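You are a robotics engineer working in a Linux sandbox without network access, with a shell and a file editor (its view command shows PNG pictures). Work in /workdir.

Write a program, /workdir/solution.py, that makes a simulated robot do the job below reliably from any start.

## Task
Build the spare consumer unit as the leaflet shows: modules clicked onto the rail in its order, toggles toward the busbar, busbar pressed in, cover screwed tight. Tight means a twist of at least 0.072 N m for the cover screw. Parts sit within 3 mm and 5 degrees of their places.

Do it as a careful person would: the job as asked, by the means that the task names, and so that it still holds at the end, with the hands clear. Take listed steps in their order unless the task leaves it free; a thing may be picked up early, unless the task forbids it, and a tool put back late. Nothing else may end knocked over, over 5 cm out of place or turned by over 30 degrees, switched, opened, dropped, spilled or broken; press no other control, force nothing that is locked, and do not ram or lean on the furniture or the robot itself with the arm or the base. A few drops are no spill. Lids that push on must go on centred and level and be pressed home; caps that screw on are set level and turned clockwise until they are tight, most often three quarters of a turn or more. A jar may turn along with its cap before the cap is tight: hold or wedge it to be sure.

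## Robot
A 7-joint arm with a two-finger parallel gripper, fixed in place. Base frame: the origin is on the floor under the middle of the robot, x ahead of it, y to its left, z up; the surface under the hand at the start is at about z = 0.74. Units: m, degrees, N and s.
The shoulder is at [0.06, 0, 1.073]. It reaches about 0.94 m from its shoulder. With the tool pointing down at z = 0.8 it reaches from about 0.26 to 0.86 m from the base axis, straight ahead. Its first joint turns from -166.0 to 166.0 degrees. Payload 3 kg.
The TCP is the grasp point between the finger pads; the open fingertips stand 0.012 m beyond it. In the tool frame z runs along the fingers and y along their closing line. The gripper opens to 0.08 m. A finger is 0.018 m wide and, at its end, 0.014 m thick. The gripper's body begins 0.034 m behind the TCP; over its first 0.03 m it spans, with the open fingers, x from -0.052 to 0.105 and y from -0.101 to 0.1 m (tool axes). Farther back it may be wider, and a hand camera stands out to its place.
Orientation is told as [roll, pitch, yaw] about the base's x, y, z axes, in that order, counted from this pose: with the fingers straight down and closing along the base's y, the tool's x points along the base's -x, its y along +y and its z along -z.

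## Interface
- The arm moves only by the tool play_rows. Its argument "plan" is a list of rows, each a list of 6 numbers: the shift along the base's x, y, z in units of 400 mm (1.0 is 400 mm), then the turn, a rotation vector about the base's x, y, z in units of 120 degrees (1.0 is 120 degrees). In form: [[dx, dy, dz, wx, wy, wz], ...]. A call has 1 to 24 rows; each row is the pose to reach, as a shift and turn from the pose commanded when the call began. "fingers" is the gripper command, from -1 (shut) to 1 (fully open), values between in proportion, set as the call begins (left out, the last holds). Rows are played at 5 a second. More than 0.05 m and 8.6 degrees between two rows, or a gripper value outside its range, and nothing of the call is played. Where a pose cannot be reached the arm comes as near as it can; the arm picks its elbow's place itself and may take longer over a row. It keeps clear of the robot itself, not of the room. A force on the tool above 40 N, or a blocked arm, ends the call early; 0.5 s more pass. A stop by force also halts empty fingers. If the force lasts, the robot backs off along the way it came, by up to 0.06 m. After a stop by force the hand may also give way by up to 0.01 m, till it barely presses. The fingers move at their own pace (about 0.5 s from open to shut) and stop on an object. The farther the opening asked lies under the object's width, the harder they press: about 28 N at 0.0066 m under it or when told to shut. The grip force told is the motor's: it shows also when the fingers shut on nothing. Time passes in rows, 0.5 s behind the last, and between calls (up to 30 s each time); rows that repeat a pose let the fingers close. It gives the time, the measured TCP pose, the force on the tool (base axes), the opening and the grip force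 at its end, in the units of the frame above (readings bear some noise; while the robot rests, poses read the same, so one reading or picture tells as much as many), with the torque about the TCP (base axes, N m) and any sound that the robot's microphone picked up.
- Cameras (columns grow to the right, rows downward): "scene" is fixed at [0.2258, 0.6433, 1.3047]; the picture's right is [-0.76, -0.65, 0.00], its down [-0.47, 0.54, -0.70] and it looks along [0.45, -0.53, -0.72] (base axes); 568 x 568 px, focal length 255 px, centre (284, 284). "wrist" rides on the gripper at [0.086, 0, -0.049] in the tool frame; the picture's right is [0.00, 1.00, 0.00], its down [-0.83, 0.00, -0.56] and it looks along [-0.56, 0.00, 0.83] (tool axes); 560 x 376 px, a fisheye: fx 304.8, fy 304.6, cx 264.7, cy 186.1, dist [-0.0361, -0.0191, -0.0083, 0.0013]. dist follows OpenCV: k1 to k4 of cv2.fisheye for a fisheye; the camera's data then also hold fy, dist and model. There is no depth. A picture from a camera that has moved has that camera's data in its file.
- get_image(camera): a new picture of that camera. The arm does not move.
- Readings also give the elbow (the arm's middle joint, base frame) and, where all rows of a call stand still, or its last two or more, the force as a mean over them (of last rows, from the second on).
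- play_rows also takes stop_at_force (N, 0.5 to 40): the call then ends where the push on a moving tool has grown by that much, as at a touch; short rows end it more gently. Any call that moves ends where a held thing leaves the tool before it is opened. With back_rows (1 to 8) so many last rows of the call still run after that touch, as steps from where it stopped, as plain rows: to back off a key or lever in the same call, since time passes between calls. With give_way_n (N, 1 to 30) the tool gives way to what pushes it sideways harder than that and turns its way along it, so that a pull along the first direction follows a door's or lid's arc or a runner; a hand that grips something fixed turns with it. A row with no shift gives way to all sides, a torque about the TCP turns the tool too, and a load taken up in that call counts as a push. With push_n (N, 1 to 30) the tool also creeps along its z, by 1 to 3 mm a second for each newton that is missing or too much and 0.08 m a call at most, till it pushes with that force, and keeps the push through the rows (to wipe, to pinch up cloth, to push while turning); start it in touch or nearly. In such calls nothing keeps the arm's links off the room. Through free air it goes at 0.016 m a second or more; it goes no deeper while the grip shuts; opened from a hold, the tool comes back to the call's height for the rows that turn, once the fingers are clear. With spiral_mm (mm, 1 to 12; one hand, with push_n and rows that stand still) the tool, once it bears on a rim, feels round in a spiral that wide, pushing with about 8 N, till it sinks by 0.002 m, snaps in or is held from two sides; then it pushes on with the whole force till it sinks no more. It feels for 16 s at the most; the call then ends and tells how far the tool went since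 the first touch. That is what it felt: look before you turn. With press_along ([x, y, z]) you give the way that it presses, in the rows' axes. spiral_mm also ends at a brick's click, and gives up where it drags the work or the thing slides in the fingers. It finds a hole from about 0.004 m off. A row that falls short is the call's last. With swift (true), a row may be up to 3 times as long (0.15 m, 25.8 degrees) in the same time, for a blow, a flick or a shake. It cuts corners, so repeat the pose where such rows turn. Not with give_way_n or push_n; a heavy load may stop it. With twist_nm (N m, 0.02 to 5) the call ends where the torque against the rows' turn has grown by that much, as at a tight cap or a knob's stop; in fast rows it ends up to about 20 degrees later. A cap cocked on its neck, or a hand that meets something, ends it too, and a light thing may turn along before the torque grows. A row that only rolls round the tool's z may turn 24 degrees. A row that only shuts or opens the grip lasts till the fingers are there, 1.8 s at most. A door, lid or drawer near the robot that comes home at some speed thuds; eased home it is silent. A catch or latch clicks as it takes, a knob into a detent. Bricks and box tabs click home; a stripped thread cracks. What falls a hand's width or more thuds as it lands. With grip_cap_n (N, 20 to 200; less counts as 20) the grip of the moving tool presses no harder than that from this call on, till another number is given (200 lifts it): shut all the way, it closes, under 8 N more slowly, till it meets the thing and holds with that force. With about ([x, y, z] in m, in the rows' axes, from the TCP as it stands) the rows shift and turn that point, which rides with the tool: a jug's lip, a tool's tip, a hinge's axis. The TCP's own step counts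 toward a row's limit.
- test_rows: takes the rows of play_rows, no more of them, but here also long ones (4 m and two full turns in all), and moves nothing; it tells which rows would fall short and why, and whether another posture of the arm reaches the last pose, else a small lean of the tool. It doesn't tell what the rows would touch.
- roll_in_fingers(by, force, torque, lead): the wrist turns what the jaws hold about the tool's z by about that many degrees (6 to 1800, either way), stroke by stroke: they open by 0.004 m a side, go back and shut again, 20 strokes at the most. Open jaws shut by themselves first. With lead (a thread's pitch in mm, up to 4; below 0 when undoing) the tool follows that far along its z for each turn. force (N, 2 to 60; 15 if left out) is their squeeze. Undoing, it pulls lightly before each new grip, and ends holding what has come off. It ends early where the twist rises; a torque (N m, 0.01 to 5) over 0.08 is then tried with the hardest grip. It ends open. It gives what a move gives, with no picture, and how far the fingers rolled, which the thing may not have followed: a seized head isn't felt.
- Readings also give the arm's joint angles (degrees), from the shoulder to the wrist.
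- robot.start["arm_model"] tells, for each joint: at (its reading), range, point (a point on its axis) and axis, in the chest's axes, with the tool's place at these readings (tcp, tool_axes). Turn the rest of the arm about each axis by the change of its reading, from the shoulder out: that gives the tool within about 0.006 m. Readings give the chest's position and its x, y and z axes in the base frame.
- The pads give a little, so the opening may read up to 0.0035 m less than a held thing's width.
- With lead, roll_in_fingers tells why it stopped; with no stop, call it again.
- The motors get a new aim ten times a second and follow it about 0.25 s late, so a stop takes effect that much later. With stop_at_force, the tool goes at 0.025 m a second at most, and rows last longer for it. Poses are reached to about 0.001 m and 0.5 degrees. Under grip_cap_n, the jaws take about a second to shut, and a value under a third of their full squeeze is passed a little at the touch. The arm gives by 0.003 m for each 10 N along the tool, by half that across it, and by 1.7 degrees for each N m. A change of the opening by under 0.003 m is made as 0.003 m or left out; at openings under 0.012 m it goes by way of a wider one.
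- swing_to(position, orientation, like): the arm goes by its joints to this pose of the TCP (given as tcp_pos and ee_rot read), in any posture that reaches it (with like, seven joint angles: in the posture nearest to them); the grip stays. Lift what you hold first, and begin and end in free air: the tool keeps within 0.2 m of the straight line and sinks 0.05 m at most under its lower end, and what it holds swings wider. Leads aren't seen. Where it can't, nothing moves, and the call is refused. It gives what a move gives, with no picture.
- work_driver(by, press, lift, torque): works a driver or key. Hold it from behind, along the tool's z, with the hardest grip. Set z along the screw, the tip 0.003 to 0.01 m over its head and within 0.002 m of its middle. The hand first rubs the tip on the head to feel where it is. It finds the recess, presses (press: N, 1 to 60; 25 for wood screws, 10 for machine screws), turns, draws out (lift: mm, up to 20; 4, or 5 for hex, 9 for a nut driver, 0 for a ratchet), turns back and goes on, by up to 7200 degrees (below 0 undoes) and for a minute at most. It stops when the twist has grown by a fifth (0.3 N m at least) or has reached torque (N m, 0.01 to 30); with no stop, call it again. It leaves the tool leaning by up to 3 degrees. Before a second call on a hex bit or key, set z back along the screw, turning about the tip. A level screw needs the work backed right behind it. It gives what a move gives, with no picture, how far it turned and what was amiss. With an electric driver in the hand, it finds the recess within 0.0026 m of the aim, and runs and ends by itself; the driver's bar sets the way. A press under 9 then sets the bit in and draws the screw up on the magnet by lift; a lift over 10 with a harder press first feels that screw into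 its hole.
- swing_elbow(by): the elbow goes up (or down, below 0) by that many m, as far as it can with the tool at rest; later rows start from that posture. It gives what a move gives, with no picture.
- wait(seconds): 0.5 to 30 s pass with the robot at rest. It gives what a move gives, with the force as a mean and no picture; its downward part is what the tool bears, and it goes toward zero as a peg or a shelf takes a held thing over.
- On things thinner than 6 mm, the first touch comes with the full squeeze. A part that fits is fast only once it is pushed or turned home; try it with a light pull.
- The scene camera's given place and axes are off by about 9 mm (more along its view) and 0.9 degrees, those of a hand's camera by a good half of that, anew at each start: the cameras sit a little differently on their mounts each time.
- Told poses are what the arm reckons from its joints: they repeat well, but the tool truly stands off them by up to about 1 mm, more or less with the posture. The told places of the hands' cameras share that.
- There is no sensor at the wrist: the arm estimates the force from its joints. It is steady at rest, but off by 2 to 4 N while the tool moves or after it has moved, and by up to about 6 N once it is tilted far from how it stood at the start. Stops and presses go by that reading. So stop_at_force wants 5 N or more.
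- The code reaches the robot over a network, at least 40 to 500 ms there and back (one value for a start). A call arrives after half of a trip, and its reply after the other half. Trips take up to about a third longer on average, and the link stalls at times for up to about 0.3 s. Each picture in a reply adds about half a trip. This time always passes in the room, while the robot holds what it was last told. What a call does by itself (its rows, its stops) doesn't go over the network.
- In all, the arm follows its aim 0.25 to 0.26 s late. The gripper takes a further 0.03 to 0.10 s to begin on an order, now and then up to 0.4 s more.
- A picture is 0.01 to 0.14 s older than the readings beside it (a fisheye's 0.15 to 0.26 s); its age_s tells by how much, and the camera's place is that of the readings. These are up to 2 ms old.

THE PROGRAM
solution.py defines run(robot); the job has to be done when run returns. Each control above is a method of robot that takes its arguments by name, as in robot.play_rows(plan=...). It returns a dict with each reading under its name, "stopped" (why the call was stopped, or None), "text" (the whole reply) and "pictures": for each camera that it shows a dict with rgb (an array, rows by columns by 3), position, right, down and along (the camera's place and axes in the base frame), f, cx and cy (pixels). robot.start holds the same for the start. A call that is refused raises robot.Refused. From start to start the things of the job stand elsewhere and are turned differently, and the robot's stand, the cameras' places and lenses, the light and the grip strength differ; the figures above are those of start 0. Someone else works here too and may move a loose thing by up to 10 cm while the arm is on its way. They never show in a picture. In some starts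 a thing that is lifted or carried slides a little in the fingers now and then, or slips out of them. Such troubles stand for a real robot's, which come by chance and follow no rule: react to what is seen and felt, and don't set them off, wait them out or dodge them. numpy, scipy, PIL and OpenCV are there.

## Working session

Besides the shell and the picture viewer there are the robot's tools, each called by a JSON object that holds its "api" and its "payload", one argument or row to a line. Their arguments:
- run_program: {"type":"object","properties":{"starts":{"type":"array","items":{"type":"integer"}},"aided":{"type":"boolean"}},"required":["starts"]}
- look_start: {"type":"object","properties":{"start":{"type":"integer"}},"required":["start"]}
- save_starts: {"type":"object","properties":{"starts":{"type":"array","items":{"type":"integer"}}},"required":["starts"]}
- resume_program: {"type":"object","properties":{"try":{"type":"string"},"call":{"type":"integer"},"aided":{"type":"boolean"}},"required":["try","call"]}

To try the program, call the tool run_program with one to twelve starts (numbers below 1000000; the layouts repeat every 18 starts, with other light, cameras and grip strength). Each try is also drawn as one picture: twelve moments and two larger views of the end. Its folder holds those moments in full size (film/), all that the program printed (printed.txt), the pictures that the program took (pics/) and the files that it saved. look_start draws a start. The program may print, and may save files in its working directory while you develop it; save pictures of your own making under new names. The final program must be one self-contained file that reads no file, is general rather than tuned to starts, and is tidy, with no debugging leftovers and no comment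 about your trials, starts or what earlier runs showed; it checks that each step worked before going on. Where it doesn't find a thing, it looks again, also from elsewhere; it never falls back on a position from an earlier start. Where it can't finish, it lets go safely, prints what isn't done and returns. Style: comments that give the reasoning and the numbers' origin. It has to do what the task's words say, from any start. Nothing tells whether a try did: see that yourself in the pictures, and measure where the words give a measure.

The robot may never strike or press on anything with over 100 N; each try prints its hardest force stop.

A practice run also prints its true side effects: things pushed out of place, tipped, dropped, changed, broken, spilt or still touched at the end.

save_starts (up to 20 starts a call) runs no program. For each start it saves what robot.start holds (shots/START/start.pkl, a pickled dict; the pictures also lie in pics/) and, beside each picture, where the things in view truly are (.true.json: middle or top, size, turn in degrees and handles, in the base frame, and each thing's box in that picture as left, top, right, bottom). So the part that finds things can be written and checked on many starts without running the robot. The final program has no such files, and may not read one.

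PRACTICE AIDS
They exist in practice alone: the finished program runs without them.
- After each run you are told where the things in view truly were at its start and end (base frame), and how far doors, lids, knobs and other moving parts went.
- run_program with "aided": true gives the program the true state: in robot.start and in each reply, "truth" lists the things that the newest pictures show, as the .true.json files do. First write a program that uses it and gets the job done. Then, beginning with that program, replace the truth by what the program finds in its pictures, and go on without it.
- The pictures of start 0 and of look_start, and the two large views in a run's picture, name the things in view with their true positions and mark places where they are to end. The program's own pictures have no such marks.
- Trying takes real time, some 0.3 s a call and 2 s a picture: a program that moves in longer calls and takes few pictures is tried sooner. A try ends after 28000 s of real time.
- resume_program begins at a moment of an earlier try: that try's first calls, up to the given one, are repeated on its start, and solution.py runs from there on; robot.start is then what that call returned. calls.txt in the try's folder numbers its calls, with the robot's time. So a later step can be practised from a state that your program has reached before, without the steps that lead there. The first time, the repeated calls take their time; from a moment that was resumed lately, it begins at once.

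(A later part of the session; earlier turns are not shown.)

```bash
cd /workdir; cat src/a_geom.py src/b_arm.py
```

```text
"""Builds the spare consumer unit: nine modules, the busbar, the cover and its two screws.

The parts are known by their shapes. The hand camera finds each one, the shape's edges are
fitted to the pictures, and every grip is planned against all the shapes found so far.

Lengths are in metres unless a table says mm. Poses are 4x4 matrices in the robot's base
frame. The "board frame" stands on the board under the middle of the unit, with x toward
the terminal strips, y to the left along the rail and z up.
"""
import collections
import functools
import itertools

import cv2
import numpy as np
from scipy.optimize import least_squares
from scipy.spatial.transform import Rotation

MM = 0.001
X, Y, Z = np.eye(3)


class Trouble(Exception):
    """A step went wrong in a way that a fresh look and another go may mend."""


class NoWay(Trouble):
    """The arm can't get to a pose; it hasn't moved."""


# ---------------------------------------------------------------------------- poses

def pose(at=(0, 0, 0), rotation=None):
    result = np.eye(4)
    result[:3, 3] = at
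    if rotation is not None:
        result[:3, :3] = rotation
    return result


def shift(x=0.0, y=0.0, z=0.0):
    return pose((x, y, z))


def turn(axis, degrees):
    return pose(rotation=cv2.Rodrigues(np.radians(degrees) * np.asarray(axis, float))[0])


def inverse(m):
    return pose(-m[:3, :3].T @ m[:3, 3], m[:3, :3].T)


def carry(m, points):
    """Points of the frame m, told in the frame that m is told in."""
    return np.asarray(points) @ m[:3, :3].T + m[:3, 3]


def unit(v):
    return v / np.maximum(np.linalg.norm(v, axis=-1, keepdims=True), 1e-12)


def rotation_between(a, b):
    """The rotation vector (radians, base axes) that turns pose a into pose b."""
    return Rotation.from_matrix(b[:3, :3] @ a[:3, :3].T).as_rotvec()


def gap(a, b):
    """How far two poses are apart: (metres, degrees)."""
    return np.linalg.norm(a[:3, 3] - b[:3, 3]), np.degrees(np.linalg.norm(rotation_between(a, b)))


def nudged(m, step, pivot):
    """m shifted by step[:3] and turned by the rotation vector step[3:] about a point."""
    rotation = cv2.Rodrigues(np.array(step[3:], float))[0]
    return pose(pivot + step[:3] - rotation @ pivot, rotation) @ m


def blend(a, b, part):
    step = np.r_[b[:3, 3] - a[:3, 3], rotation_between(a, b)]
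    return nudged(a, step * part, a[:3, 3])


def bearing(v):
    return np.degrees(np.arctan2(v[1], v[0]))


def wrap(degrees):
    return (degrees + 180) % 360 - 180


FINGERS_DOWN = np.diag([-1.0, 1.0, -1.0, 1.0])


def tool_pose(at, yaw, pitch=0.0):
    """A positive pitch lifts the camera's side of the hand; the closing line stays level."""
    return pose(at) @ turn(Z, yaw) @ turn(Y, pitch) @ FINGERS_DOWN


def tool_yaw(m):
    return bearing(m[:3, 1]) - 90


# ---------------------------------------------------------------------------- shapes

class Shape:
    """A solid of boxes (x0, x1, y0, y1, z0, z1, paint) and of cylinders along z
    (x, y, radius, z0, z1, paint), with drilled holes (x, y, radius, z). All in mm.
    It can rest on level ground when turned about its x by any of the angles in rests."""

    def __init__(self, boxes=(), cylinders=(), holes=(), step=2.5, rests=(0,)):
        self.rests = [turn(X, angle) for angle in rests]
        self.boxes = np.sort(np.array([b[:6] for b in boxes], float).reshape(-1, 3, 2), 2) * MM
        self.cylinders = np.array([c[:5] for c in cylinders], float).reshape(-1, 5) * MM
        self.holes = np.array(holes, float).reshape(-1, 4) * MM
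        self.paints = np.array([part[-1] for part in (*boxes, *cylinders)] + ["air"])
        self.step = step * MM
        round_hulls = [[[x - r, x + r], [y - r, y + r], [z0, z1]]
                       for x, y, r, z0, z1 in self.cylinders]
        self.hulls = np.concatenate([self.boxes, np.reshape(round_hulls, (-1, 3, 2))])
        self.low, self.high = self.hulls[:, :, 0].min(0), self.hulls[:, :, 1].max(0)
        self.middle = (self.low + self.high) / 2
        self.radius = np.linalg.norm(self.high - self.middle)
        self.edges, self.tangents = self._edges()
        self.skin, self.normals, self.skin_paints = self._skin()

    def _spread(self, low, high, step=None):
        count = max(1, int((high - low) / (step or self.step)))
        return low + (np.arange(count) + 0.5) / count * (high - low)

    def _ring(self, radius):
        angles = self._spread(0, 2 * np.pi, min(0.5, self.step / radius))
        return np.stack([np.cos(angles), np.sin(angles), 0 * angles], 1)

    def _distances(self, points):
        """Signed distance of each point to each part."""
        p = points[:, None]
        over = np.maximum(self.boxes[:, :, 0] - p, p - self.boxes[:, :, 1])
        x, y, radius, z0, z1 = self.cylinders.T
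        round_over = np.stack([np.hypot(p[..., 0] - x, p[..., 1] - y) - radius,
                               np.maximum(z0 - p[..., 2], p[..., 2] - z1)], 2)
        return np.hstack([np.linalg.norm(np.maximum(o, 0), axis=2) + np.minimum(o.max(2), 0)
                          for o in (over, round_over)])

    def distance(self, points):
        return self._distances(points).min(1)

    def paint_at(self, points):
        inside = self._distances(points) <= 0
        return self.paints[np.c_[inside, np.ones(len(points), bool)].argmax(1)]

    def _edges(self):
        """Points on the creases and paint borders, with the direction of each."""
        rows = []  # point, and the two directions across its edge
        for box, k in itertools.product(self.boxes, range(3)):
            i, j = (k + 1) % 3, (k + 2) % 3
            for a, b, c in itertools.product(box[i], box[j], self._spread(*box[k])):
                rows.append((np.roll([c, a, b], k), np.eye(3)[i], np.eye(3)[j]))
        for x, y, radius, z0, z1 in self.cylinders:
            rows += [(e * radius + (x, y, z), e, Z) for z in (z0, z1) for e in self._ring(radius)]
        p, a, b = np.array(rows).transpose(1, 0, 2)
        around = np.stack([self.paint_at(p + 0.1 * MM * (s * a + t * b))
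                           for s in (1, -1) for t in (1, -1)], 1)
        air = (around == "air").sum(1)
        kinds = np.array([len(set(row)) for row in around])
        real = (air % 2 == 1) | ((air == 2) & (kinds == 3))
        points, tangents = [p[real]], [np.cross(a, b)[real]]
        for x, y, radius, z in self.holes:
            points.append(self._ring(radius) * radius + (x, y, z))
            tangents.append(np.cross(Z, self._ring(radius)))
        return np.vstack(points), np.vstack(tangents)

    def _skin(self):
        """Points on the faces, with their normals and paints."""
        rows = []
        for box, k, side in itertools.product(self.boxes, range(3), (0, 1)):
            across = [self._spread(*box[(k + n) % 3], 2 * self.step) for n in (1, 2)]
            rows += [(np.roll([box[k, side], a, b], k), np.eye(3)[k] * (2 * side - 1))
                     for a, b in itertools.product(*across)]
        for x, y, radius, z0, z1 in self.cylinders:
            rows += [(e * radius + (x, y, z), e) for e in self._ring(radius)[::2]
                     for z in self._spread(z0, z1, 2 * self.step)]
            rows += [((x, y, z0), -Z), ((x, y, z1), Z)]
        p, n = np.array(rows).transpose(1, 0, 2)
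        bare = self.distance(p + 0.1 * MM * n) > 0
        return p[bare], n[bare], self.paint_at(p[bare] - 0.1 * MM * n[bare])

    def outline(self, eye):
        """The edges, and the contours that the cylinders show to an eye at this place."""
        points, tangents = [self.edges], [self.tangents]
        for x, y, radius, z0, z1 in self.cylinders:
            toward = eye[:2] - (x, y)
            half = np.arccos(min(1.0, radius / np.linalg.norm(toward)))
            z = self._spread(z0, z1)
            for angle in np.arctan2(toward[1], toward[0]) + np.array([half, -half]):
                side = np.array([np.cos(angle), np.sin(angle), 0]) * radius * 1.005 + (x, y, 0)
                points.append(side + z[:, None] * Z)
                tangents.append(np.tile(Z, (len(z), 1)))
        return np.vstack(points), np.vstack(tangents)

    def depth(self, eye, rays):
        """How far each ray from the eye runs before it meets the solid."""
        if len(rays) > 4000:  # in parts, to spare memory
            return np.concatenate([self.depth(eye, part) for part in np.array_split(rays, len(rays) // 2000)])
        rays = np.where(np.abs(rays) < 1e-9, 1e-9, rays)
        a, b = ((self.hulls[:, :, side] - eye) / rays[:, None] for side in (0, 1))
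        near, far = np.minimum(a, b).max(2), np.maximum(a, b).min(2)
        if len(self.cylinders):
            off = eye[:2] - self.cylinders[:, :2]
            qa, qb = (rays[:, :2] ** 2).sum(1)[:, None], rays[:, :2] @ off.T
            root = np.sqrt(np.maximum(qb ** 2 - qa * ((off ** 2).sum(1) - self.cylinders[:, 2] ** 2), 0))
            first = len(self.boxes)
            near[:, first:] = np.maximum(near[:, first:], (-qb - root) / qa)
            far[:, first:] = np.minimum(far[:, first:], (-qb + root) / qa)
        return np.where((near < far) & (near > 0), near, np.inf).min(1)


# The parts' sizes in mm, as measured on the parts themselves.
BOTH = (1, -1)
PITCH = 18 * MM          # of the modules on the rail; a module is 0.5 mm narrower
SEAT = 6.5 * MM          # a clicked module's foot over the board: rail 11.5 less notch 5
POST_Y = 113 * MM        # the threaded posts, and the cover's holes
POST_TOP = 69 * MM
COVER_TOP = 36.7 * MM    # over the cover's skirt; the plate is 3 mm thick
BENCH = -12 * MM         # the board's thickness

BASE = Shape(
    boxes=[(-75, 75, -128, 128, 0, 3.9, "white")]
    + [(72 * s, 75 * s, -128, 128, 3.9, 41.8, "white") for s in BOTH]
    + [(-72, 72, 125 * s, 128 * s, 3.9, 41.8, "white") for s in BOTH]
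    + [(-17, 17, -103, 103, 3.9, 11.3, "steel")]
    + [(-13.8, 13.8, 99.6 * s, 103 * s, 11.3, 21.3, "grey") for s in BOTH]
    + [(54.3, 66.2, 12.2 * s, 95.7 * s, 3.9, 24.6, "green" if s > 0 else "blue") for s in BOTH]
    + [(56, 64, 14 * s, 93.8 * s, 24.6, 32.2, "brass") for s in BOTH],
    cylinders=[(0, 113 * s, 5.95, 3.9, 68.9, "steel") for s in BOTH]
    + [(64 * s, 117 * t, 3.9, 3.9, 68, "steel") for s in BOTH for t in BOTH],
    holes=[(0, 113 * s, 2.6, 68.9) for s in BOTH], step=3.5)

# The board, with its two yellow rims, the busbar's slotted rest and the screws' block.
BOARD = Shape(
    boxes=[(-197.8, 97.8, -430, 430, -12, 0, "board")]
    + [(-197.8, 97.8, 422.8 * s, 430 * s, 0, 7, "yellow") for s in BOTH]
    + [(-150 + 1.6 * s, -150 + 11.9 * s, -49.8, 49.8, 0, 11.8, "wood") for s in BOTH]
    + [(-181.8, -157.8, -250.1, -170.2, 0, 15.7, "wood")],
    holes=[(-169.8, y, 2.75, 15.7) for y in (-233, -187.2)], step=5)

BENCH_TOP = (-0.248, 0.37, -0.6, 0.6)  # x and y, in the board frame

# An A3 sheet on its lower edge, in strips so that its slope shows in a map of heights.
LEAFLET = Shape([(0, 3, -210, 210, z, z + 11, "white") for z in range(0, 297, 11)], step=6)
LEAFLET.rests = [shift(z=5 * MM) @ turn(Y, 30)]

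COVER = Shape(
    boxes=[(23 * s, 78.3 * s, -131.4, 131.4, 33.7, 36.7, "white") for s in BOTH]
    + [(-23, 23, 99.5 * s, 131.4 * s, 33.7, 36.7, "white") for s in BOTH]
    + [(75.5 * s, 78.3 * s, -131.4, 131.4, 0, 33.7, "white") for s in BOTH]
    + [(-75.5, 75.5, 128.5 * s, 131.4 * s, 0, 33.7, "white") for s in BOTH]
    + [(40.3 * s, 51.7 * s, -44.5, 44.5, 36.7, 51.4, "grey") for s in BOTH],
    holes=[(0, 113 * s, 2.85, 36.7) for s in BOTH], step=3.5)

BUSBAR = Shape(
    boxes=[(-4.2, 4.2, -69.8, 69.8, 8.8, 16.8, "orange"), (-4.2, 4.2, -13.9, 13.9, 16.8, 25.8, "orange")]
    + [(-0.8, 0.8, y - 3, y + 3, 0, 8.8, "copper") for y in range(-63, 64, 18)], step=1.5)
BUSBAR.rests = [turn(Y, 90)]

# The screw's origin is the top of its head, the driver's is its tip; z runs to head and butt.
SCREW = Shape(cylinders=[(0, 0, 4.2, -4, 0, "steel"), (0, 0, 2.4, -17.5, -4, "steel")], step=0.7, rests=(82,))
DRIVER = Shape(cylinders=[(0, 0, 2.8, 2, 101, "steel"), (0, 0, 13.7, 101, 125, "orange"),
                          (0, 0, 15, 125, 141, "black"), (0, 0, 16.6, 141, 189, "black"),
                          (0, 0, 16.3, 189, 198, "orange"), (0, 0, 11, 198, 204, "orange")], step=2, rests=(87,))


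def module_shape(units, nose, toggle):
    """A module on its foot, x along its length; slot and toggle are at the end toward -x."""
    half = 9 * units - 0.27
    boxes = [(18 * s, 42 * s, -half, half, 0, 5.2, "white") for s in BOTH]
    boxes += [(-42, 42, -half, half, 5.2, 33, "white"), (-42, -37, -half, half, 33, 44.1, "white"),
              (-34, 42, -half, half, 33, 44.1, "white"), (-22.4, 22.4, -half, half, 44.1, 68, nose)]
    if toggle:
        boxes.append((-15.3, -9.5, 2.7 - half, half - 2.7, 68, 75.3, toggle))
    return Shape(boxes, step=2, rests=(0, 90, -90))


class Thing:
    """A shape and where it is; the pose is None until it has been found."""

    def __init__(self, name, shape, where=None):
        self.name, self.shape, self.pose = name, shape, where

    def placed(self, where):
        return Thing(self.name, self.shape, where)

    @property
    def middle(self):
        return carry(self.pose, self.shape.middle)


# ---------------------------------------------------------------------------- the arm

def read_pose(reply):
    rotation = Rotation.from_euler("xyz", reply["ee_rot"], degrees=True).as_matrix()
    return pose(reply["tcp_pos"], rotation) @ FINGERS_DOWN


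class Joints:
    """The arm's kinematics from robot.start, to tell beforehand which poses it can reach."""

    def __init__(self, start):
        model = start["arm_model"]
        chest = pose(start["chest position"], np.transpose(start["chest axes"]))
        self.zero = np.radians(model["at"])
        self.axes = unit(np.array(model["axis"]) @ chest[:3, :3].T)
        self.points = carry(chest, model["point"])
        self.tool = chest @ pose(model["tcp"], np.transpose(model["tool_axes"]))
        self.limits = np.array(model["range"], float)
        # The elbow is straight at 27 degrees, where the arm is singular; stay short of that.
        self.limits[3, 0] = 32
        self.limits[2] = (-100, 100)  # the elbow stays up

    def forward(self, angles):
        """For rows of joint angles (radians): the tool's poses, the joints' axes and points."""
        frame = np.tile(np.eye(4), (len(angles), 1, 1))
        axes, points = [], []
        for axis, point, angle in zip(self.axes, self.points, (angles - self.zero).T):
            axes.append(frame[:, :3, :3] @ axis)
            points.append(frame[:, :3, :3] @ point + frame[:, :3, 3])
            step = np.tile(np.eye(4), (len(angles), 1, 1))
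            step[:, :3, :3] = Rotation.from_rotvec(angle[:, None] * axis).as_matrix()
            step[:, :3, 3] = point - step[:, :3, :3] @ point
            frame = frame @ step
        return frame @ self.tool, np.stack(axes, 1), np.stack(points, 1)

    def roll_for(self, goal):
        """The last joint's angle if the arm stood in one upright plane (degrees)."""
        middle = self.limits[6].mean()
        return middle + wrap(bearing(goal[:3, 3] - self.points[0]) - tool_yaw(goal) - middle)

    def solve(self, goals):
        """Elbow-up postures (degrees) for tool poses, and each one's ease: the degrees that
        are left to the nearest joint limit, or -1 where the pose is out of reach."""
        goals = np.array(goals).reshape(-1, 4, 4)
        angles, ease = self._solve(goals, 0, np.array([1, 1, 0.1, 1, 1, 1, 1]))
        ease = np.minimum(ease, np.maximum(110 - np.abs(angles[:, 4]), 8))
        # Where the upright plane won't do, the arm swings its elbow out and bends or flips its
        # wrist. That works, but is never counted as easy.
        for swung in ((0, 0, 0, 0, 0, -50, 0), *((-80 * s, 20, 80 * s, 40, -115 * s, 0, 80 * s) for s in BOTH)):
            hard = np.flatnonzero(ease < 8)
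            if len(hard):
                other, other_ease = self._solve(goals[hard], swung, np.ones(7))
                other_ease = np.minimum(other_ease, 8)
                better = other_ease > ease[hard]
                angles[hard[better]], ease[hard[better]] = other[better], other_ease[better]
        return angles, ease

    def _solve(self, goals, swung, freedom):
        q = np.radians(np.add(swung, [[bearing(g[:3, 3] - self.points[0]), 30, 0, 100, 0, 50, self.roll_for(g)]
                                      for g in goals]))
        low, high = np.radians(self.limits).T
        for _ in range(25):
            tools, axes, points = self.forward(q)
            twist = Rotation.from_matrix(goals[:, :3, :3] @ tools[:, :3, :3].transpose(0, 2, 1))
            miss = np.hstack([goals[:, :3, 3] - tools[:, :3, 3], 0.3 * twist.as_rotvec()])
            jacobian = np.concatenate([np.cross(axes, tools[:, None, :3, 3] - points), 0.3 * axes], 2)
            jacobian *= freedom[:, None]
            gram = jacobian.transpose(0, 2, 1) @ jacobian + 3e-4 * np.eye(6)
            step = (jacobian @ np.linalg.solve(gram, miss[..., None]))[..., 0] * freedom
            q = np.clip(q + step / np.maximum(1, np.abs(step).max(1, keepdims=True) / 0.4), low, high)
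        ease = np.degrees(np.minimum(q - low, high - q).min(1))
        return np.degrees(q), np.where(np.linalg.norm(miss, axis=1) < 1.5 * MM, ease, -1.0)


class Arm:
    """Moves in straight lines. Rows count from the commanded pose, which the robot doesn't
    tell: aim keeps track of it, and is set anew from the reading wherever nothing pushes."""

    def __init__(self, robot):
        self.robot = robot
        self.joints = Joints(robot.start)
        self.heard = collections.Counter()
        self._note(robot.start)
        self.aim = self.pose

    def _note(self, reply):
        self.reply = reply
        self.pose = read_pose(reply)
        self.opening = reply["gripper_width"]
        self.force = np.array(reply.get("mean force", reply["force"]), float)
        self.listen(reply)
        return reply

    def listen(self, reply):
        self.heard.update({sound: str(reply.get("heard", "")).count(sound) for sound in ("snap", "pop")})
        return reply

    @property
    def catches(self):
        """How many push fits hold: each snaps as it takes and pops as it lets go."""
        return self.heard["snap"] - self.heard["pop"]

    def call(self, control, **arguments):
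        """Any control that moves the arm by itself."""
        reply = self._note(getattr(self.robot, control)(**arguments))
        self.aim = self.pose
        return reply

    def _rows(self, goals):
        rows, last = [], np.zeros(3)
        for goal in goals:  # a turn that has passed 180 degrees goes on the same way
            near = rotation_between(self.aim, goal)
            last = min(near, near - 2 * np.pi * unit(near), key=lambda v: np.linalg.norm(v - last))
            rows.append([*((goal[:3, 3] - self.aim[:3, 3]) / 0.4), *(np.degrees(last) / 120)])
        return rows

    def reaches(self, goals):
        try:
            return "every row is in reach" in self.listen(self.robot.test_rows(plan=self._rows(goals)))["text"]
        except self.robot.Refused:
            return False

    def play(self, goals, **options):
        """Plays poses as rows; gives the reason if the robot stopped before the last."""
        for first in range(0, len(goals), 24):
            part = goals[first:first + 24]
            stopped = self._note(self.robot.play_rows(plan=self._rows(part), **options))["stopped"]
            self.aim = self.pose if stopped else part[-1]
            if stopped:
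                return stopped
        return None

    @staticmethod
    def line(start, goal, step, swing=8.0):
        metres, degrees = gap(start, goal)
        count = max(1, int(np.ceil(max(metres / step, degrees / swing))))
        return [blend(start, goal, (k + 1) / count) for k in range(count)]

    def move(self, *goals, step=0.04, swing=8.0, **options):
        """Through free air, by way of the given poses. Anything in the way is trouble."""
        rows = []
        for goal in goals:
            rows += self.line(rows[-1] if rows else self.aim, goal, step, swing)
        stopped = self.play(rows + rows[-1:], **options)
        self.aim = self.pose
        metres, degrees = gap(self.pose, goals[-1])
        if stopped or metres > 5 * MM or degrees > 3:
            raise Trouble(stopped or f"the arm fell {metres / MM:.0f} mm and {degrees:.0f} degrees short")

    def settle(self, goal, **options):
        """A move, with what is left of the arm's 1 mm of tracking error taken out."""
        self.move(goal, **options)
        for _ in range(2):
            metres, degrees = gap(self.pose, goal)
            if metres > 0.35 * MM or degrees > 0.25:
                self.move(goal)

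    def grip(self, opening):
        """Sets the fingers; a row that stands still lasts until they are there."""
        self.play([self.aim] * 2, fingers=float(np.clip(opening / 0.04 - 1, -1, 1)))

    def route(self, goal, height, other_way=False):
        """Poses that lead up to a height, across, and down to the goal. The hand goes round
        the robot, and turns the way that should keep its last joint inside its range."""
        start = self.aim
        a, b = (shift(z=max(0, height - m[2, 3])) @ m for m in (start, goal))
        azimuths = [bearing(m[:3, 3] - self.joints.points[0]) for m in (a, b)]
        spin = (azimuths[1] - azimuths[0]) - (self.joints.roll_for(b) - self.reply["joint angles"][6])
        spin += wrap(tool_yaw(b) - tool_yaw(a) - spin)
        spin -= 360 * np.sign(spin) * other_way
        unspun = pose(b[:3, 3], turn(Z, -spin)[:3, :3] @ b[:3, :3])
        count = max(1, int(np.ceil(max(abs(spin), abs(azimuths[1] - azimuths[0])) / 20)))
        across = []
        for part in np.arange(1, count + 1) / count:
            m = blend(a, unspun, part)
            radius = np.interp(part, (0, 1), [np.hypot(*p[:2, 3]) for p in (a, b)])
            at = (*(unit(m[:2, 3]) * max(np.hypot(*m[:2, 3]), min(radius, 0.5))), m[2, 3])
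            across.append(pose(at, turn(Z, spin * part)[:3, :3] @ m[:3, :3]))
        return [a] + across + [goal]
```

```bash
cd /workdir; cat src/c_sight.py src/d_find.py
```

```text
# ---------------------------------------------------------------------------- pictures

def hand_shape(opening):
    """The fingers and the hand's body as the camera sees them, a little oversize (tool frame)."""
    half = opening / MM / 2
    return [(-10.5, 10.5, s * (half - 1), s * (half + 15), -8, 10.5) for s in BOTH] \
        + [(-12, 12, s * (half + 5), s * (half + 30), -40, -6) for s in BOTH] \
        + [(-34, 34, -104, 104, -104, -34)]


class Boxes(Shape):
    """Bare boxes (mm) that only hide things or stand in the way."""

    def __init__(self, boxes):
        self.boxes = self.hulls = np.sort(np.reshape(boxes, (-1, 3, 2)), 2) * MM
        self.cylinders = np.zeros((0, 5))
        self.low, self.high = self.hulls[:, :, 0].min(0), self.hulls[:, :, 1].max(0)
        self.middle = (self.low + self.high) / 2
        self.radius = np.linalg.norm(self.high - self.middle)


# The paints' log(red / green) and log(blue / green) once the picture is balanced on white.
CHROMAS = {"ground": [(0.08, -0.13), (0.13, -0.27), (0.2, -0.4)], "plain": [(0.01, -0.01), (-0.03, 0.05)],
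           "blue": [(-0.4, 0.5)], "green": [(-0.55, -0.38)], "red": [(0.9, -0.1)],
           "orange": [(0.48, -0.55)], "yellow": [(0.16, -1.0)]}


def paint_maps(rgb, white):
    """For each paint, how likely each pixel is to show it. Shade changes brightness by a
    factor of two, so that counts only for telling white, grey and black apart."""
    log = np.log((rgb + 4) / np.float32(white + 4))
    u, v, bright = log[..., 0] - log[..., 1], log[..., 2] - log[..., 1], log.max(2)
    maps = {}
    for paint, centres in CHROMAS.items():
        spreads = [0.045 + 0.2 * max(0, float(np.hypot(*c)) - 0.2) for c in centres]
        maps[paint] = sum(np.exp(-0.5 * ((u - a) ** 2 + (v - b) ** 2) / s ** 2) / s ** 2
                          for (a, b), s in zip(centres, spreads))
    total = sum(maps.values()) + 0.01
    maps = {paint: like / total for paint, like in maps.items()}

    def above(level):
        return np.clip((bright - level) / 0.4 + 0.5, 0, 1)

    plain = maps["steel"] = maps.pop("plain")
    maps["white"] = plain * above(-1.0)
    maps["grey"] = plain * above(-1.6) * (1 - above(0.0))
    maps["black"] = np.maximum(plain * (1 - above(-0.7)), 1 - above(-1.3))
    return maps


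class Mount:
    """What is learnt of the hand camera: how it truly sits, as a correction to its told
    place (camera frame), and how it renders white."""

    def __init__(self):
        self.error, self.white = np.zeros(6), None

    @property
    def pose(self):
        return nudged(np.eye(4), self.error, np.zeros(3))


class View:
    """One picture of the hand camera, with all that is needed to measure in it."""

    def __init__(self, picture, tool, opening, mount):
        axes = np.transpose([picture[k] for k in ("right", "down", "along")])
        self.told = pose(picture["position"], Rotation.from_matrix(axes).as_matrix())
        self.mount, self.tool = mount, tool
        self.hand = Thing("hand", Boxes(hand_shape(opening)), tool)
        self.focus = np.array([picture["f"], picture["fy"]])
        self.centre = np.array([picture["cx"], picture["cy"]])
        self.lens = np.r_[np.array(picture["dist"])[::-1], 1.0]
        self.rgb = cv2.GaussianBlur(np.float32(picture["rgb"]), (0, 0), 0.7)
        # In 64ths of a grey level for each pixel; small types keep many views light.
        self.slopes = [np.int16(8 * cv2.Sobel(self.rgb, cv2.CV_32F, *d)) for d in ((1, 0), (0, 1))]

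    @property
    def pose(self):
        return self.told @ self.mount.pose

    def paints(self):
        white = self.mount.white
        if white is None:  # the unit, its cover or the leaflet is then the brightest thing
            pixels = self.rgb[self.rgb.max(2) < 248]
            white = np.median(pixels[pixels[:, 2] >= np.percentile(pixels[:, 2], 96)], 0)
        return {paint: np.uint8(255 * like) for paint, like in paint_maps(self.rgb, white).items()}

    def paint(self, paint, pixels):
        return self.sample(self.paints[paint], pixels) / np.float32(255)

    def warmth(self):
        return np.log((self.rgb[..., 0] + 4) / (self.rgb[..., 2] + 4))

    def distances(self, paint):
        """For each pixel, how many pixels away the paint shows."""
        return cv2.distanceTransform(np.uint8(self.paints[paint] < 100), cv2.DIST_L2, 5)

    def project(self, points):
        """Pixels of points in the base frame (cv2.fisheye's model)."""
        p = carry(inverse(self.pose), points)
        off_axis = np.hypot(p[..., 0], p[..., 1]) + 1e-12
        angle = np.minimum(np.arctan2(off_axis, p[..., 2]), 1.15)
        return p[..., :2] * (angle * np.polyval(self.lens, angle ** 2) / off_axis)[..., None] \
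            * self.focus + self.centre

    def rays(self, pixels):
        flat = (np.asarray(pixels) - self.centre) / self.focus
        bent = np.linalg.norm(flat, axis=-1, keepdims=True)
        angle = bent
        for _ in range(6):
            angle = np.minimum(bent / np.polyval(self.lens, angle ** 2), 1.15)
        return np.concatenate([unit(flat) * np.sin(angle), np.cos(angle)], -1) @ self.pose[:3, :3].T

    def on_level(self, pixels, height):
        eye, rays = self.pose[:3, 3], self.rays(pixels)
        return eye + rays * ((height - eye[2]) / np.minimum(rays[..., 2:], -0.05))

    def sees(self, points, things=()):
        """Which points are in the picture's usable part and hidden by none of the things."""
        camera = self.pose
        eye = camera[:3, 3]
        ranges = np.linalg.norm(points - eye, axis=1)
        rays = (points - eye) / ranges[:, None]
        pixels = self.project(points)
        # The lens's image circle ends a little beyond 52 degrees off its axis.
        seen = (rays @ camera[:3, 2] > 0.615) & (pixels > 3).all(1) \
            & (pixels < np.array(self.rgb.shape[1::-1]) - 4).all(1)
        for thing in (self.hand, *things):
            toward = thing.middle - eye
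            along = np.clip(rays @ toward, 0, ranges)
            near = seen & (np.linalg.norm(rays * along[:, None] - toward, axis=1) < thing.shape.radius)
            if near.any():
                depth = thing.shape.depth(carry(inverse(thing.pose), eye), rays[near] @ thing.pose[:3, :3])
                seen[near] = depth > ranges[near] - 0.4 * MM
        return seen

    def sample(self, image, pixels):
        flat = np.float32(pixels).reshape(-1, 2)
        if not len(flat):
            return np.zeros(pixels.shape[:-1] + image.shape[2:], np.float32)
        padded = np.resize(flat, (-(-len(flat) // 1024), 1024, 2))  # remap limits each side's length
        values = cv2.remap(image, padded, None, cv2.INTER_LINEAR, borderMode=cv2.BORDER_REPLICATE)
        return values.reshape(-1, *image.shape[2:])[:len(flat)].reshape(*pixels.shape[:-1], *image.shape[2:])

    def outline(self, thing, others):
        """The thing's edge points that this picture shows: points, pixels and pixel normals."""
        points, tangents = thing.shape.outline(carry(inverse(thing.pose), self.pose[:3, 3]))
        points, tangents = carry(thing.pose, points), tangents @ thing.pose[:3, :3].T
        seen = self.sees(points, (thing, *others))
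        points, pixels = points[seen], self.project(points[seen])
        along = unit(self.project(points + 0.1 * MM * tangents[seen]) - pixels)
        return points, pixels, along[:, ::-1] * (1, -1)

    def faces(self, thing, others):
        """Points on the thing's faces that the picture shows well, and their paints."""
        points = carry(thing.pose, thing.shape.skin)
        facing = (unit(self.pose[:3, 3] - points) * (thing.shape.normals @ thing.pose[:3, :3].T)).sum(1) > 0.4
        facing[facing] = self.sees(points[facing], (thing, *others))
        return points[facing], thing.shape.skin_paints[facing]

    def contrast(self, pixels, normals):
        """The colour's slope across each normal; zero where the slope runs another way."""
        gx, gy = (self.sample(slope, pixels) / np.float32(64) for slope in self.slopes)
        nx, ny = normals[..., :1], normals[..., 1:]
        across = np.sqrt(((gx * nx + gy * ny) ** 2).mean(-1))
        along = np.sqrt(((gy * nx - gx * ny) ** 2).mean(-1))
        return np.where(along < 0.7 * across, across, 0)

    def nearest_edges(self, pixels, normals, reach):
        """For each point, the pixels along its normal to the likeliest edge, and a weight."""
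        offsets = np.arange(-reach - 0.7, reach + 0.71, 0.7)
        profile = self.contrast(pixels[:, None] + offsets[:, None] * normals[:, None], normals[:, None])
        left, peak, right = profile[:, :-2], profile[:, 1:-1], profile[:, 2:]
        # The pictures' grain makes slopes of up to about 1.5 grey levels a pixel.
        merit = np.sqrt(peak) * np.exp(-1.5 * (offsets[1:-1] / reach) ** 2) \
            * ((peak >= left) & (peak > right) & (peak > 1.5))
        best = (np.arange(len(pixels)), merit.argmax(1))
        a, b, c = left[best], peak[best], right[best]
        fraction = np.where(a * c > 0, 0.5 * (a - c) / np.minimum(a - 2 * b + c, -1e-6), 0)
        return offsets[1:-1][best[1]] + 0.7 * fraction, np.minimum(b / 8, 1) * (merit[best] > 0)


# How far a fit may move a thing at a time: x, y, z, then the turns about them (radians).
FREE = np.array([0.005, 0.005, 0.005, 0.1, 0.1, 0.1])
LEVEL = np.array([0.005, 0.005, 0.005, 1e-6, 1e-6, 0.1])
RESTING = np.array([0.005, 0.005, 1e-6, 1e-6, 1e-6, 0.1])
# The hand camera is off its told place by about 5 mm and half a degree.
MOUNT_SPREAD = np.array([0.005] * 3 + [0.01] * 3)


def fit(things, views, others=(), reaches=(5, 3, 2, 1.5), give=FREE, axes=np.eye(3), mount=None):
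    """Moves the things as one, and the camera's mount if given, until their edges lie on
    those of the pictures; reaches are the pixels within which each round seeks an edge, and
    give is told along the axes. Gives the share of the edges in sight that were found."""
    for reach in reaches:
        pivot = things[0].middle
        rows, misses, weights = [np.zeros((0, 12))], [np.zeros(0)], [np.zeros(0)]
        for view, thing in itertools.product(views, things):
            points, pixels, normals = view.outline(thing, [t for t in (*things, *others) if t is not thing])
            if len(points) < 3:
                continue
            miss, weight = view.nearest_edges(pixels, normals, reach)
            slope = np.stack([((view.project(points + 1e-5 * e) - pixels) * normals).sum(1) / 1e-5
                              for e in np.eye(3)], 1)
            camera = view.pose
            rows.append(np.hstack([slope @ axes, np.cross(points - pivot, slope) @ axes, -slope @ camera[:3, :3],
                                   -np.cross(points - camera[:3, 3], slope) @ camera[:3, :3]]))
            misses.append(miss)
            weights.append(weight)
        rows, misses, weights = np.vstack(rows), np.concatenate(misses), np.concatenate(weights)
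        if np.count_nonzero(weights) < 10:
            return 0.0
        prior = np.r_[give, MOUNT_SPREAD if mount else np.full(6, 1e-9)] ** -2.0
        pull = prior * np.r_[np.zeros(6), mount.error if mount else np.zeros(6)]
        step = np.zeros(12)
        for k in range(8):  # Cauchy weights, narrowing from the reach to 0.4 pixels
            w = weights / (1 + ((misses - rows @ step) / max(0.4, reach / (1 + k))) ** 2)
            step = np.linalg.solve(rows.T @ (rows * w[:, None]) + np.diag(prior), rows.T @ (w * misses) - pull)
        for thing in things:
            thing.pose = nudged(thing.pose, np.r_[axes @ step[:3], axes @ step[3:6]], pivot)
        if mount:
            mount.error = mount.error + step[6:]
    return float(np.mean((weights > 0) & (np.abs(misses - rows @ step) < 0.8)))


def slide(thing, views, others, shifts):
    """Shifts the thing by whichever of the shifts lays its edges on the most contrast."""
    merit = np.zeros(len(shifts))
    for view in views:
        points, _, normals = view.outline(thing, others)
        if len(points):
            every = 1 + len(points) // 300
            pixels = view.project(points[::every] + shifts[:, None])
            merit += np.minimum(view.contrast(pixels, normals[::every]), 8).sum(1) * every
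    thing.pose = pose(shifts[merit.argmax()]) @ thing.pose


def grid(reach, step, a=X, b=Y):
    line = np.arange(-round(reach / step), round(reach / step) + 1) * step
    return (line[:, None, None] * a + line[:, None] * b).reshape(-1, 3)


# ---------------------------------------------------------------------------- finding things

def blobs(mask, smallest):
    count, labels, stats, _ = cv2.connectedComponentsWithStats(np.uint8(mask))
    return [np.argwhere(labels == k)[:, ::-1] for k in range(1, count) if stats[k, 4] >= smallest]


def find_base(view):
    """The unit's base in one picture, or None. Its green and its blue terminal strip lie
    108 mm apart, which makes a guess of each such pair; the edges then decide."""
    board_top = 0.74 - BENCH  # the task gives the bench's height roughly
    spots = {paint: [view.on_level(b, board_top + 0.014).mean(0) for b in blobs(view.paints[paint] > 127, 25)]
             for paint in ("green", "blue")}
    best, best_share = None, 0.45
    for green, blue in itertools.product(spots["green"], spots["blue"]):
        if abs(np.linalg.norm(green - blue) - 0.108) > 0.025:
            continue
        for skew in (0, -5, 5):
            base = Thing("base", BASE, pose((*(green + blue)[:2] / 2, board_top))
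                         @ turn(Z, bearing(green - blue) - 90 + skew) @ shift(x=-0.056))
            slide(base, [view], (), grid(0.021, 0.0015))
            share = fit([base], [view], reaches=(5, 4, 3, 2, 1.5), give=LEVEL)
            if share > best_share and view.sees(carry(base.pose, BASE.edges)).mean() > 0.6:
                best, best_share = base, share
    return best


def colour_match(thing, views, others):
    """How well the pictures show the thing's paints. Each paint counts alike, so that a
    small toggle of the wrong colour spoils the match."""
    found = {}
    for view in views:
        points, paints = view.faces(thing, others)
        for paint in set(paints) & set(view.paints):
            pixels = view.project(points[paints == paint])
            found.setdefault(paint, []).extend(view.paint(paint, pixels))
    means = [np.mean(values) for values in found.values()]
    return float(np.exp(np.log(np.add(means, 0.01)).mean())) if means else 0.0


def best_views(thing, views, others, count):
    """The views that show the most of the thing, from nearest."""
    def worth(view):
        seen = view.sees(carry(thing.pose, thing.shape.skin[::5]), others).mean()
        return seen ** 2 / np.linalg.norm(view.pose[:3, 3] - thing.middle) ** 2
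    return sorted(views, key=worth, reverse=True)[:count]


def lowered(shape, rotation):
    """The shape, turned so, as it rests on level ground with its middle over the origin."""
    x, y, _ = carry(rotation, shape.middle)
    return shift(-x, -y, -carry(rotation, shape.edges)[:, 2].min()) @ rotation


def ground_under(point, frame):
    """The height of the board or of the bench at a point, in the board frame."""
    local = carry(inverse(frame), point)
    return np.where((local[..., :2] > BOARD.low[:2]).all(-1) & (local[..., :2] < BOARD.high[:2]).all(-1), 0.0, BENCH)


class Plan:
    """The pictures thrown onto level planes over a part of the board frame. On the plane
    of a thing's top face all of them agree about its paint; elsewhere they smear."""

    def __init__(self, views, frame, area, cell, hiders=()):
        self.views, self.frame, self.cell, self.hiders = views, frame, cell, hiders
        self.cells = np.stack(np.meshgrid(np.arange(*area[:2], cell), np.arange(*area[2:], cell),
                                          [0.0], indexing="ij"), -1)[:, :, 0]
        self.cells[..., 2] = ground_under(carry(frame, self.cells), frame)
        self.sights = {}

    def level(self, paint, height):
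        if height not in self.sights:
            points = carry(self.frame, self.cells.reshape(-1, 3) + height * Z)
            self.sights[height] = []
            for view in self.views:
                steepness = unit(view.pose[:3, 3] - points)[:, 2]
                seen = np.flatnonzero(view.sees(points, self.hiders))
                self.sights[height].append((view, np.int32(seen), np.float32(view.project(points[seen])),
                                            np.float16(steepness[seen] ** 4)))
        total, weights = np.zeros((2, self.cells[..., 0].size), np.float32)
        for view, seen, pixels, weight in self.sights[height]:
            total[seen] += weight * view.paint(paint, pixels)
            weights[seen] += weight
        return (total / (weights + 0.05)).reshape(self.cells.shape[:2])

    def guesses(self, shape, rest, taken, count):
        """The likeliest poses for a shape that rests so: where its top faces are filled
        with their paints and the rim around them is not."""
        spots = grid(shape.radius + 3 * self.cell, self.cell)
        size = int(np.sqrt(len(spots)))
        eye = Z * 20.0  # far enough for the rays to be parallel
        rays = unit(spots - eye)
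        depth = shape.depth(carry(inverse(rest), eye), rays @ rest[:3, :3])
        tops = eye + rays * (np.minimum(depth, 21)[:, None] + 0.05 * MM)
        paints = shape.paint_at(carry(inverse(rest), tops))
        heights = np.round(tops[:, 2] / (4 * self.cell)) * 4 * self.cell
        layers = []
        for paint, height in sorted(set(zip(paints, heights))):
            face = np.float32((paints == paint) & (heights == height)).reshape(size, size)
            if paint in self.views[0].paints and face.sum() > 3:
                rim = cv2.dilate(face, np.ones((5, 5))) * (paints != paint).reshape(size, size)
                layers.append(((face / face.sum() - 0.7 * rim / max(rim.sum(), 1)), np.sqrt(face.sum()),
                               self.level(paint, height)))
        yaws = np.arange(0, 360, 10)
        merit = np.zeros((len(yaws), *self.cells.shape[:2]), np.float32)
        for k, yaw in enumerate(yaws):
            spin = cv2.getRotationMatrix2D((size // 2, size // 2), float(yaw), 1)
            for kernel, weight, level in layers:
                merit[k] += weight * cv2.filter2D(level, -1, cv2.warpAffine(kernel, spin, (size, size)),
                                                  borderType=cv2.BORDER_CONSTANT)
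        merit /= sum(weight for _, weight, _ in layers)
        merit[:, taken] = -1
        found = []
        for _ in range(count):
            k, i, j = np.unravel_index(merit.argmax(), merit.shape)
            found.append((merit[k, i, j], self.frame @ pose(self.cells[i, j]) @ turn(Z, yaws[k]) @ rest))
            near = np.linalg.norm(self.cells - self.cells[i, j], axis=2) < 0.6 * shape.radius
            merit[(np.abs(wrap(yaws - yaws[k])) <= 40)[:, None, None] & near] = -1
        return found


def soak(thing, views, others):
    """Moves a thing until its faces lie within the patches of their paints. That is
    coarser than fitting edges, but draws it in from much further off."""
    probes = np.diag([0.0005] * 3 + [0.01] * 3)
    for _ in range(2):
        parts = []
        for view in views:
            points, paints = view.faces(thing, others)
            parts += [(view, view.distances(paint), carry(inverse(thing.pose), points[paints == paint][::3]))
                      for paint in set(paints) & set(view.paints)]
        if not parts:
            return

        def misses(step):
            where = nudged(thing.pose, step, thing.middle)
            return np.concatenate([v.sample(far, v.project(carry(where, p))) for v, far, p in parts])

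        for _ in range(6):
            miss = misses(np.zeros(6))
            slope = np.stack([misses(p) - misses(-p) for p in probes], 1) / 2
            weighted = slope.T / (1 + miss / 3)
            step = np.linalg.solve(weighted @ slope + 0.05 * np.eye(6), -weighted @ miss)
            thing.pose = nudged(thing.pose, 1.5 * probes @ step, thing.middle)


def measure(thing, views, others, frame):
    """Fits a thing that is about in place. It is taken to lie flat on the ground unless
    another pose fits clearly better. Gives a merit: 0.3 to 0.8 for a true fit."""
    views = best_views(thing, views, others, 5)
    reaches = (6, 4, 3, 2, 1.5)
    local = inverse(frame) @ thing.pose
    spot = pose((*carry(local, thing.shape.middle)[:2], ground_under(thing.middle, frame)))

    def weigh(trial, give):
        share = fit([trial], views, others, reaches, give)
        points = carry(trial.pose, trial.shape.skin)
        sunk = carry(inverse(frame), points)[:, 2] - ground_under(points, frame) < -3 * MM
        return share * colour_match(trial, views, others) * (sunk.mean() < 0.02)

    merit = weigh(thing, FREE)
    for rotation in thing.shape.rests:
        spin = local[:3, :3] @ rotation[:3, :3].T
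        if spin[2, 2] > 0.94:
            flat = thing.placed(frame @ spot @ turn(Z, bearing(spin[:, 0])) @ lowered(thing.shape, rotation))
            flat_merit = weigh(flat, RESTING)
            points = carry(flat.pose, flat.shape.skin)
            nothing_to_lean_on = np.ptp(ground_under(points, frame)) == 0 and all(
                o.shape.distance(carry(inverse(o.pose), points[points[:, 2] > points[:, 2].min() + 2 * MM])).min() > 1.5 * MM
                for o in others if np.linalg.norm(o.middle - flat.middle) < o.shape.radius + flat.shape.radius)
            if flat_merit > (0.6 if nothing_to_lean_on else 0.9) * merit:
                thing.pose, merit = flat.pose, flat_merit
    return merit


def overlap(thing, others):
    """Whether a thing would reach more than about 3 mm into any of the others."""
    def enters(a, b):
        core = a.shape.skin[::3] - 2 * MM * a.shape.normals[::3]
        return b.shape.distance(carry(inverse(b.pose) @ a.pose, core)).min() < -1.5 * MM

    return any(np.linalg.norm(o.middle - thing.middle) < o.shape.radius + thing.shape.radius
               and (enters(thing, o) or enters(o, thing)) for o in others)


def find(thing, plan, others):
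    """The best fit of a thing among a plan's guesses: (merit, pose)."""
    taken = Relief(others, plan.frame).under(plan.cells) > 20 * MM
    guesses = [g for rotation in thing.shape.rests
               for g in plan.guesses(thing.shape, lowered(thing.shape, rotation), taken, 8)]
    guesses = [thing.placed(where) for _, where in sorted(guesses, key=lambda g: -g[0])]
    raised = [o for o in others if o.shape is not BOARD]
    guesses = list(itertools.islice((g for g in guesses if not overlap(g, raised)), 6))
    fits = [(0.0, None)]

    def weigh(guess):
        merit = measure(guess, plan.views, others, plan.frame)
        fits.append((merit * (not overlap(guess, others)), guess.pose))

    for guess in guesses:
        guess = guess.placed(guess.pose)
        slide(guess, best_views(guess, plan.views, others, 4), others, grid(0.008, 0.001))
        weigh(guess)
    if max(merit for merit, _ in fits) < 0.4:  # it may lean on something
        for guess, roll in itertools.product(guesses[:3], (0, -45, 45, -90, 90)):
            length = guess.pose[:3, np.argmax(thing.shape.high - thing.shape.low)]
            guess = guess.placed(nudged(guess.pose, np.r_[0, 0, 0, np.radians(roll) * length], guess.middle))
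            soak(guess, best_views(guess, plan.views, others, 5), others)
            weigh(guess)
    return max(fits, key=lambda f: f[0])


def find_leaflet(views, others, frame):
    """The leaflet leans back on its stand behind the board; the hand has to keep off it."""
    best = (0.0, None)
    views = best_views(Thing("leaflet", LEAFLET, frame @ shift(x=0.15) @ LEAFLET.rests[0]), views, others, 4)
    shifts = grid(1, 1 / 15, 0.04 * frame[:3, 0], 0.045 * frame[:3, 1])
    for yaw, y in itertools.product(range(-8, 9, 4), (-0.09, 0, 0.09)):
        leaflet = Thing("leaflet", LEAFLET, frame @ shift(0.145, y, BENCH) @ turn(Z, yaw) @ LEAFLET.rests[0])
        slide(leaflet, views, others, shifts)
        share = fit([leaflet], views, others, (10, 6, 4, 2, 1.5), RESTING)
        best = max(best, (share * colour_match(leaflet, views, others), leaflet.pose), key=lambda f: f[0])
    return best


def find_specks(views, things, frame, area):
    """Spots where a screw may lie, the likeliest first. Board and bench are warm in colour
    and steel is not, so a screw is a small hollow in the ratio of red to blue."""
    def disc(size):
        return cv2.getStructuringElement(cv2.MORPH_ELLIPSE, (size, size))

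    cell = 1.5 * MM
    cells = np.stack(np.meshgrid(np.arange(*area[:2], cell), np.arange(*area[2:], cell), [0.0], indexing="ij"), -1)[:, :, 0]
    cells[..., 2] = Relief([Thing("board", BOARD, frame)], frame).under(cells) + 4 * MM
    points = carry(frame, cells)
    total, weights = np.zeros((2, *cells.shape[:2]), np.float32)
    for view in views:
        seen = view.sees(points.reshape(-1, 3), things).reshape(total.shape)
        seen, pixels = cv2.erode(np.uint8(seen), disc(3)) > 0, view.project(points)
        warmth = cv2.GaussianBlur(view.sample(view.warmth, pixels), (0, 0), 0.8)
        filled = cv2.dilate(np.where(seen, warmth, np.float32(-9)), disc(11))
        filled = cv2.erode(np.where(seen, filled, np.float32(9)), disc(11))
        toward = view.pose[:3, 3] - points
        weight = seen * (0.25 * toward[..., 2] / (toward ** 2).sum(-1)) ** 2
        total += weight * np.sqrt(view.paint("steel", pixels) * np.clip((filled - warmth) / 0.2, 0, 1))
        weights += weight
    merit = cv2.GaussianBlur((total / (weights + 0.15)) ** 2, (0, 0), 1.5)
    specks = []
    while merit.max() > 0.25 and len(specks) < 8:
        specks.append(points[np.unravel_index(merit.argmax(), merit.shape)])
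        merit[np.linalg.norm(points - specks[-1], axis=2) < 0.015] = 0
    return specks
```

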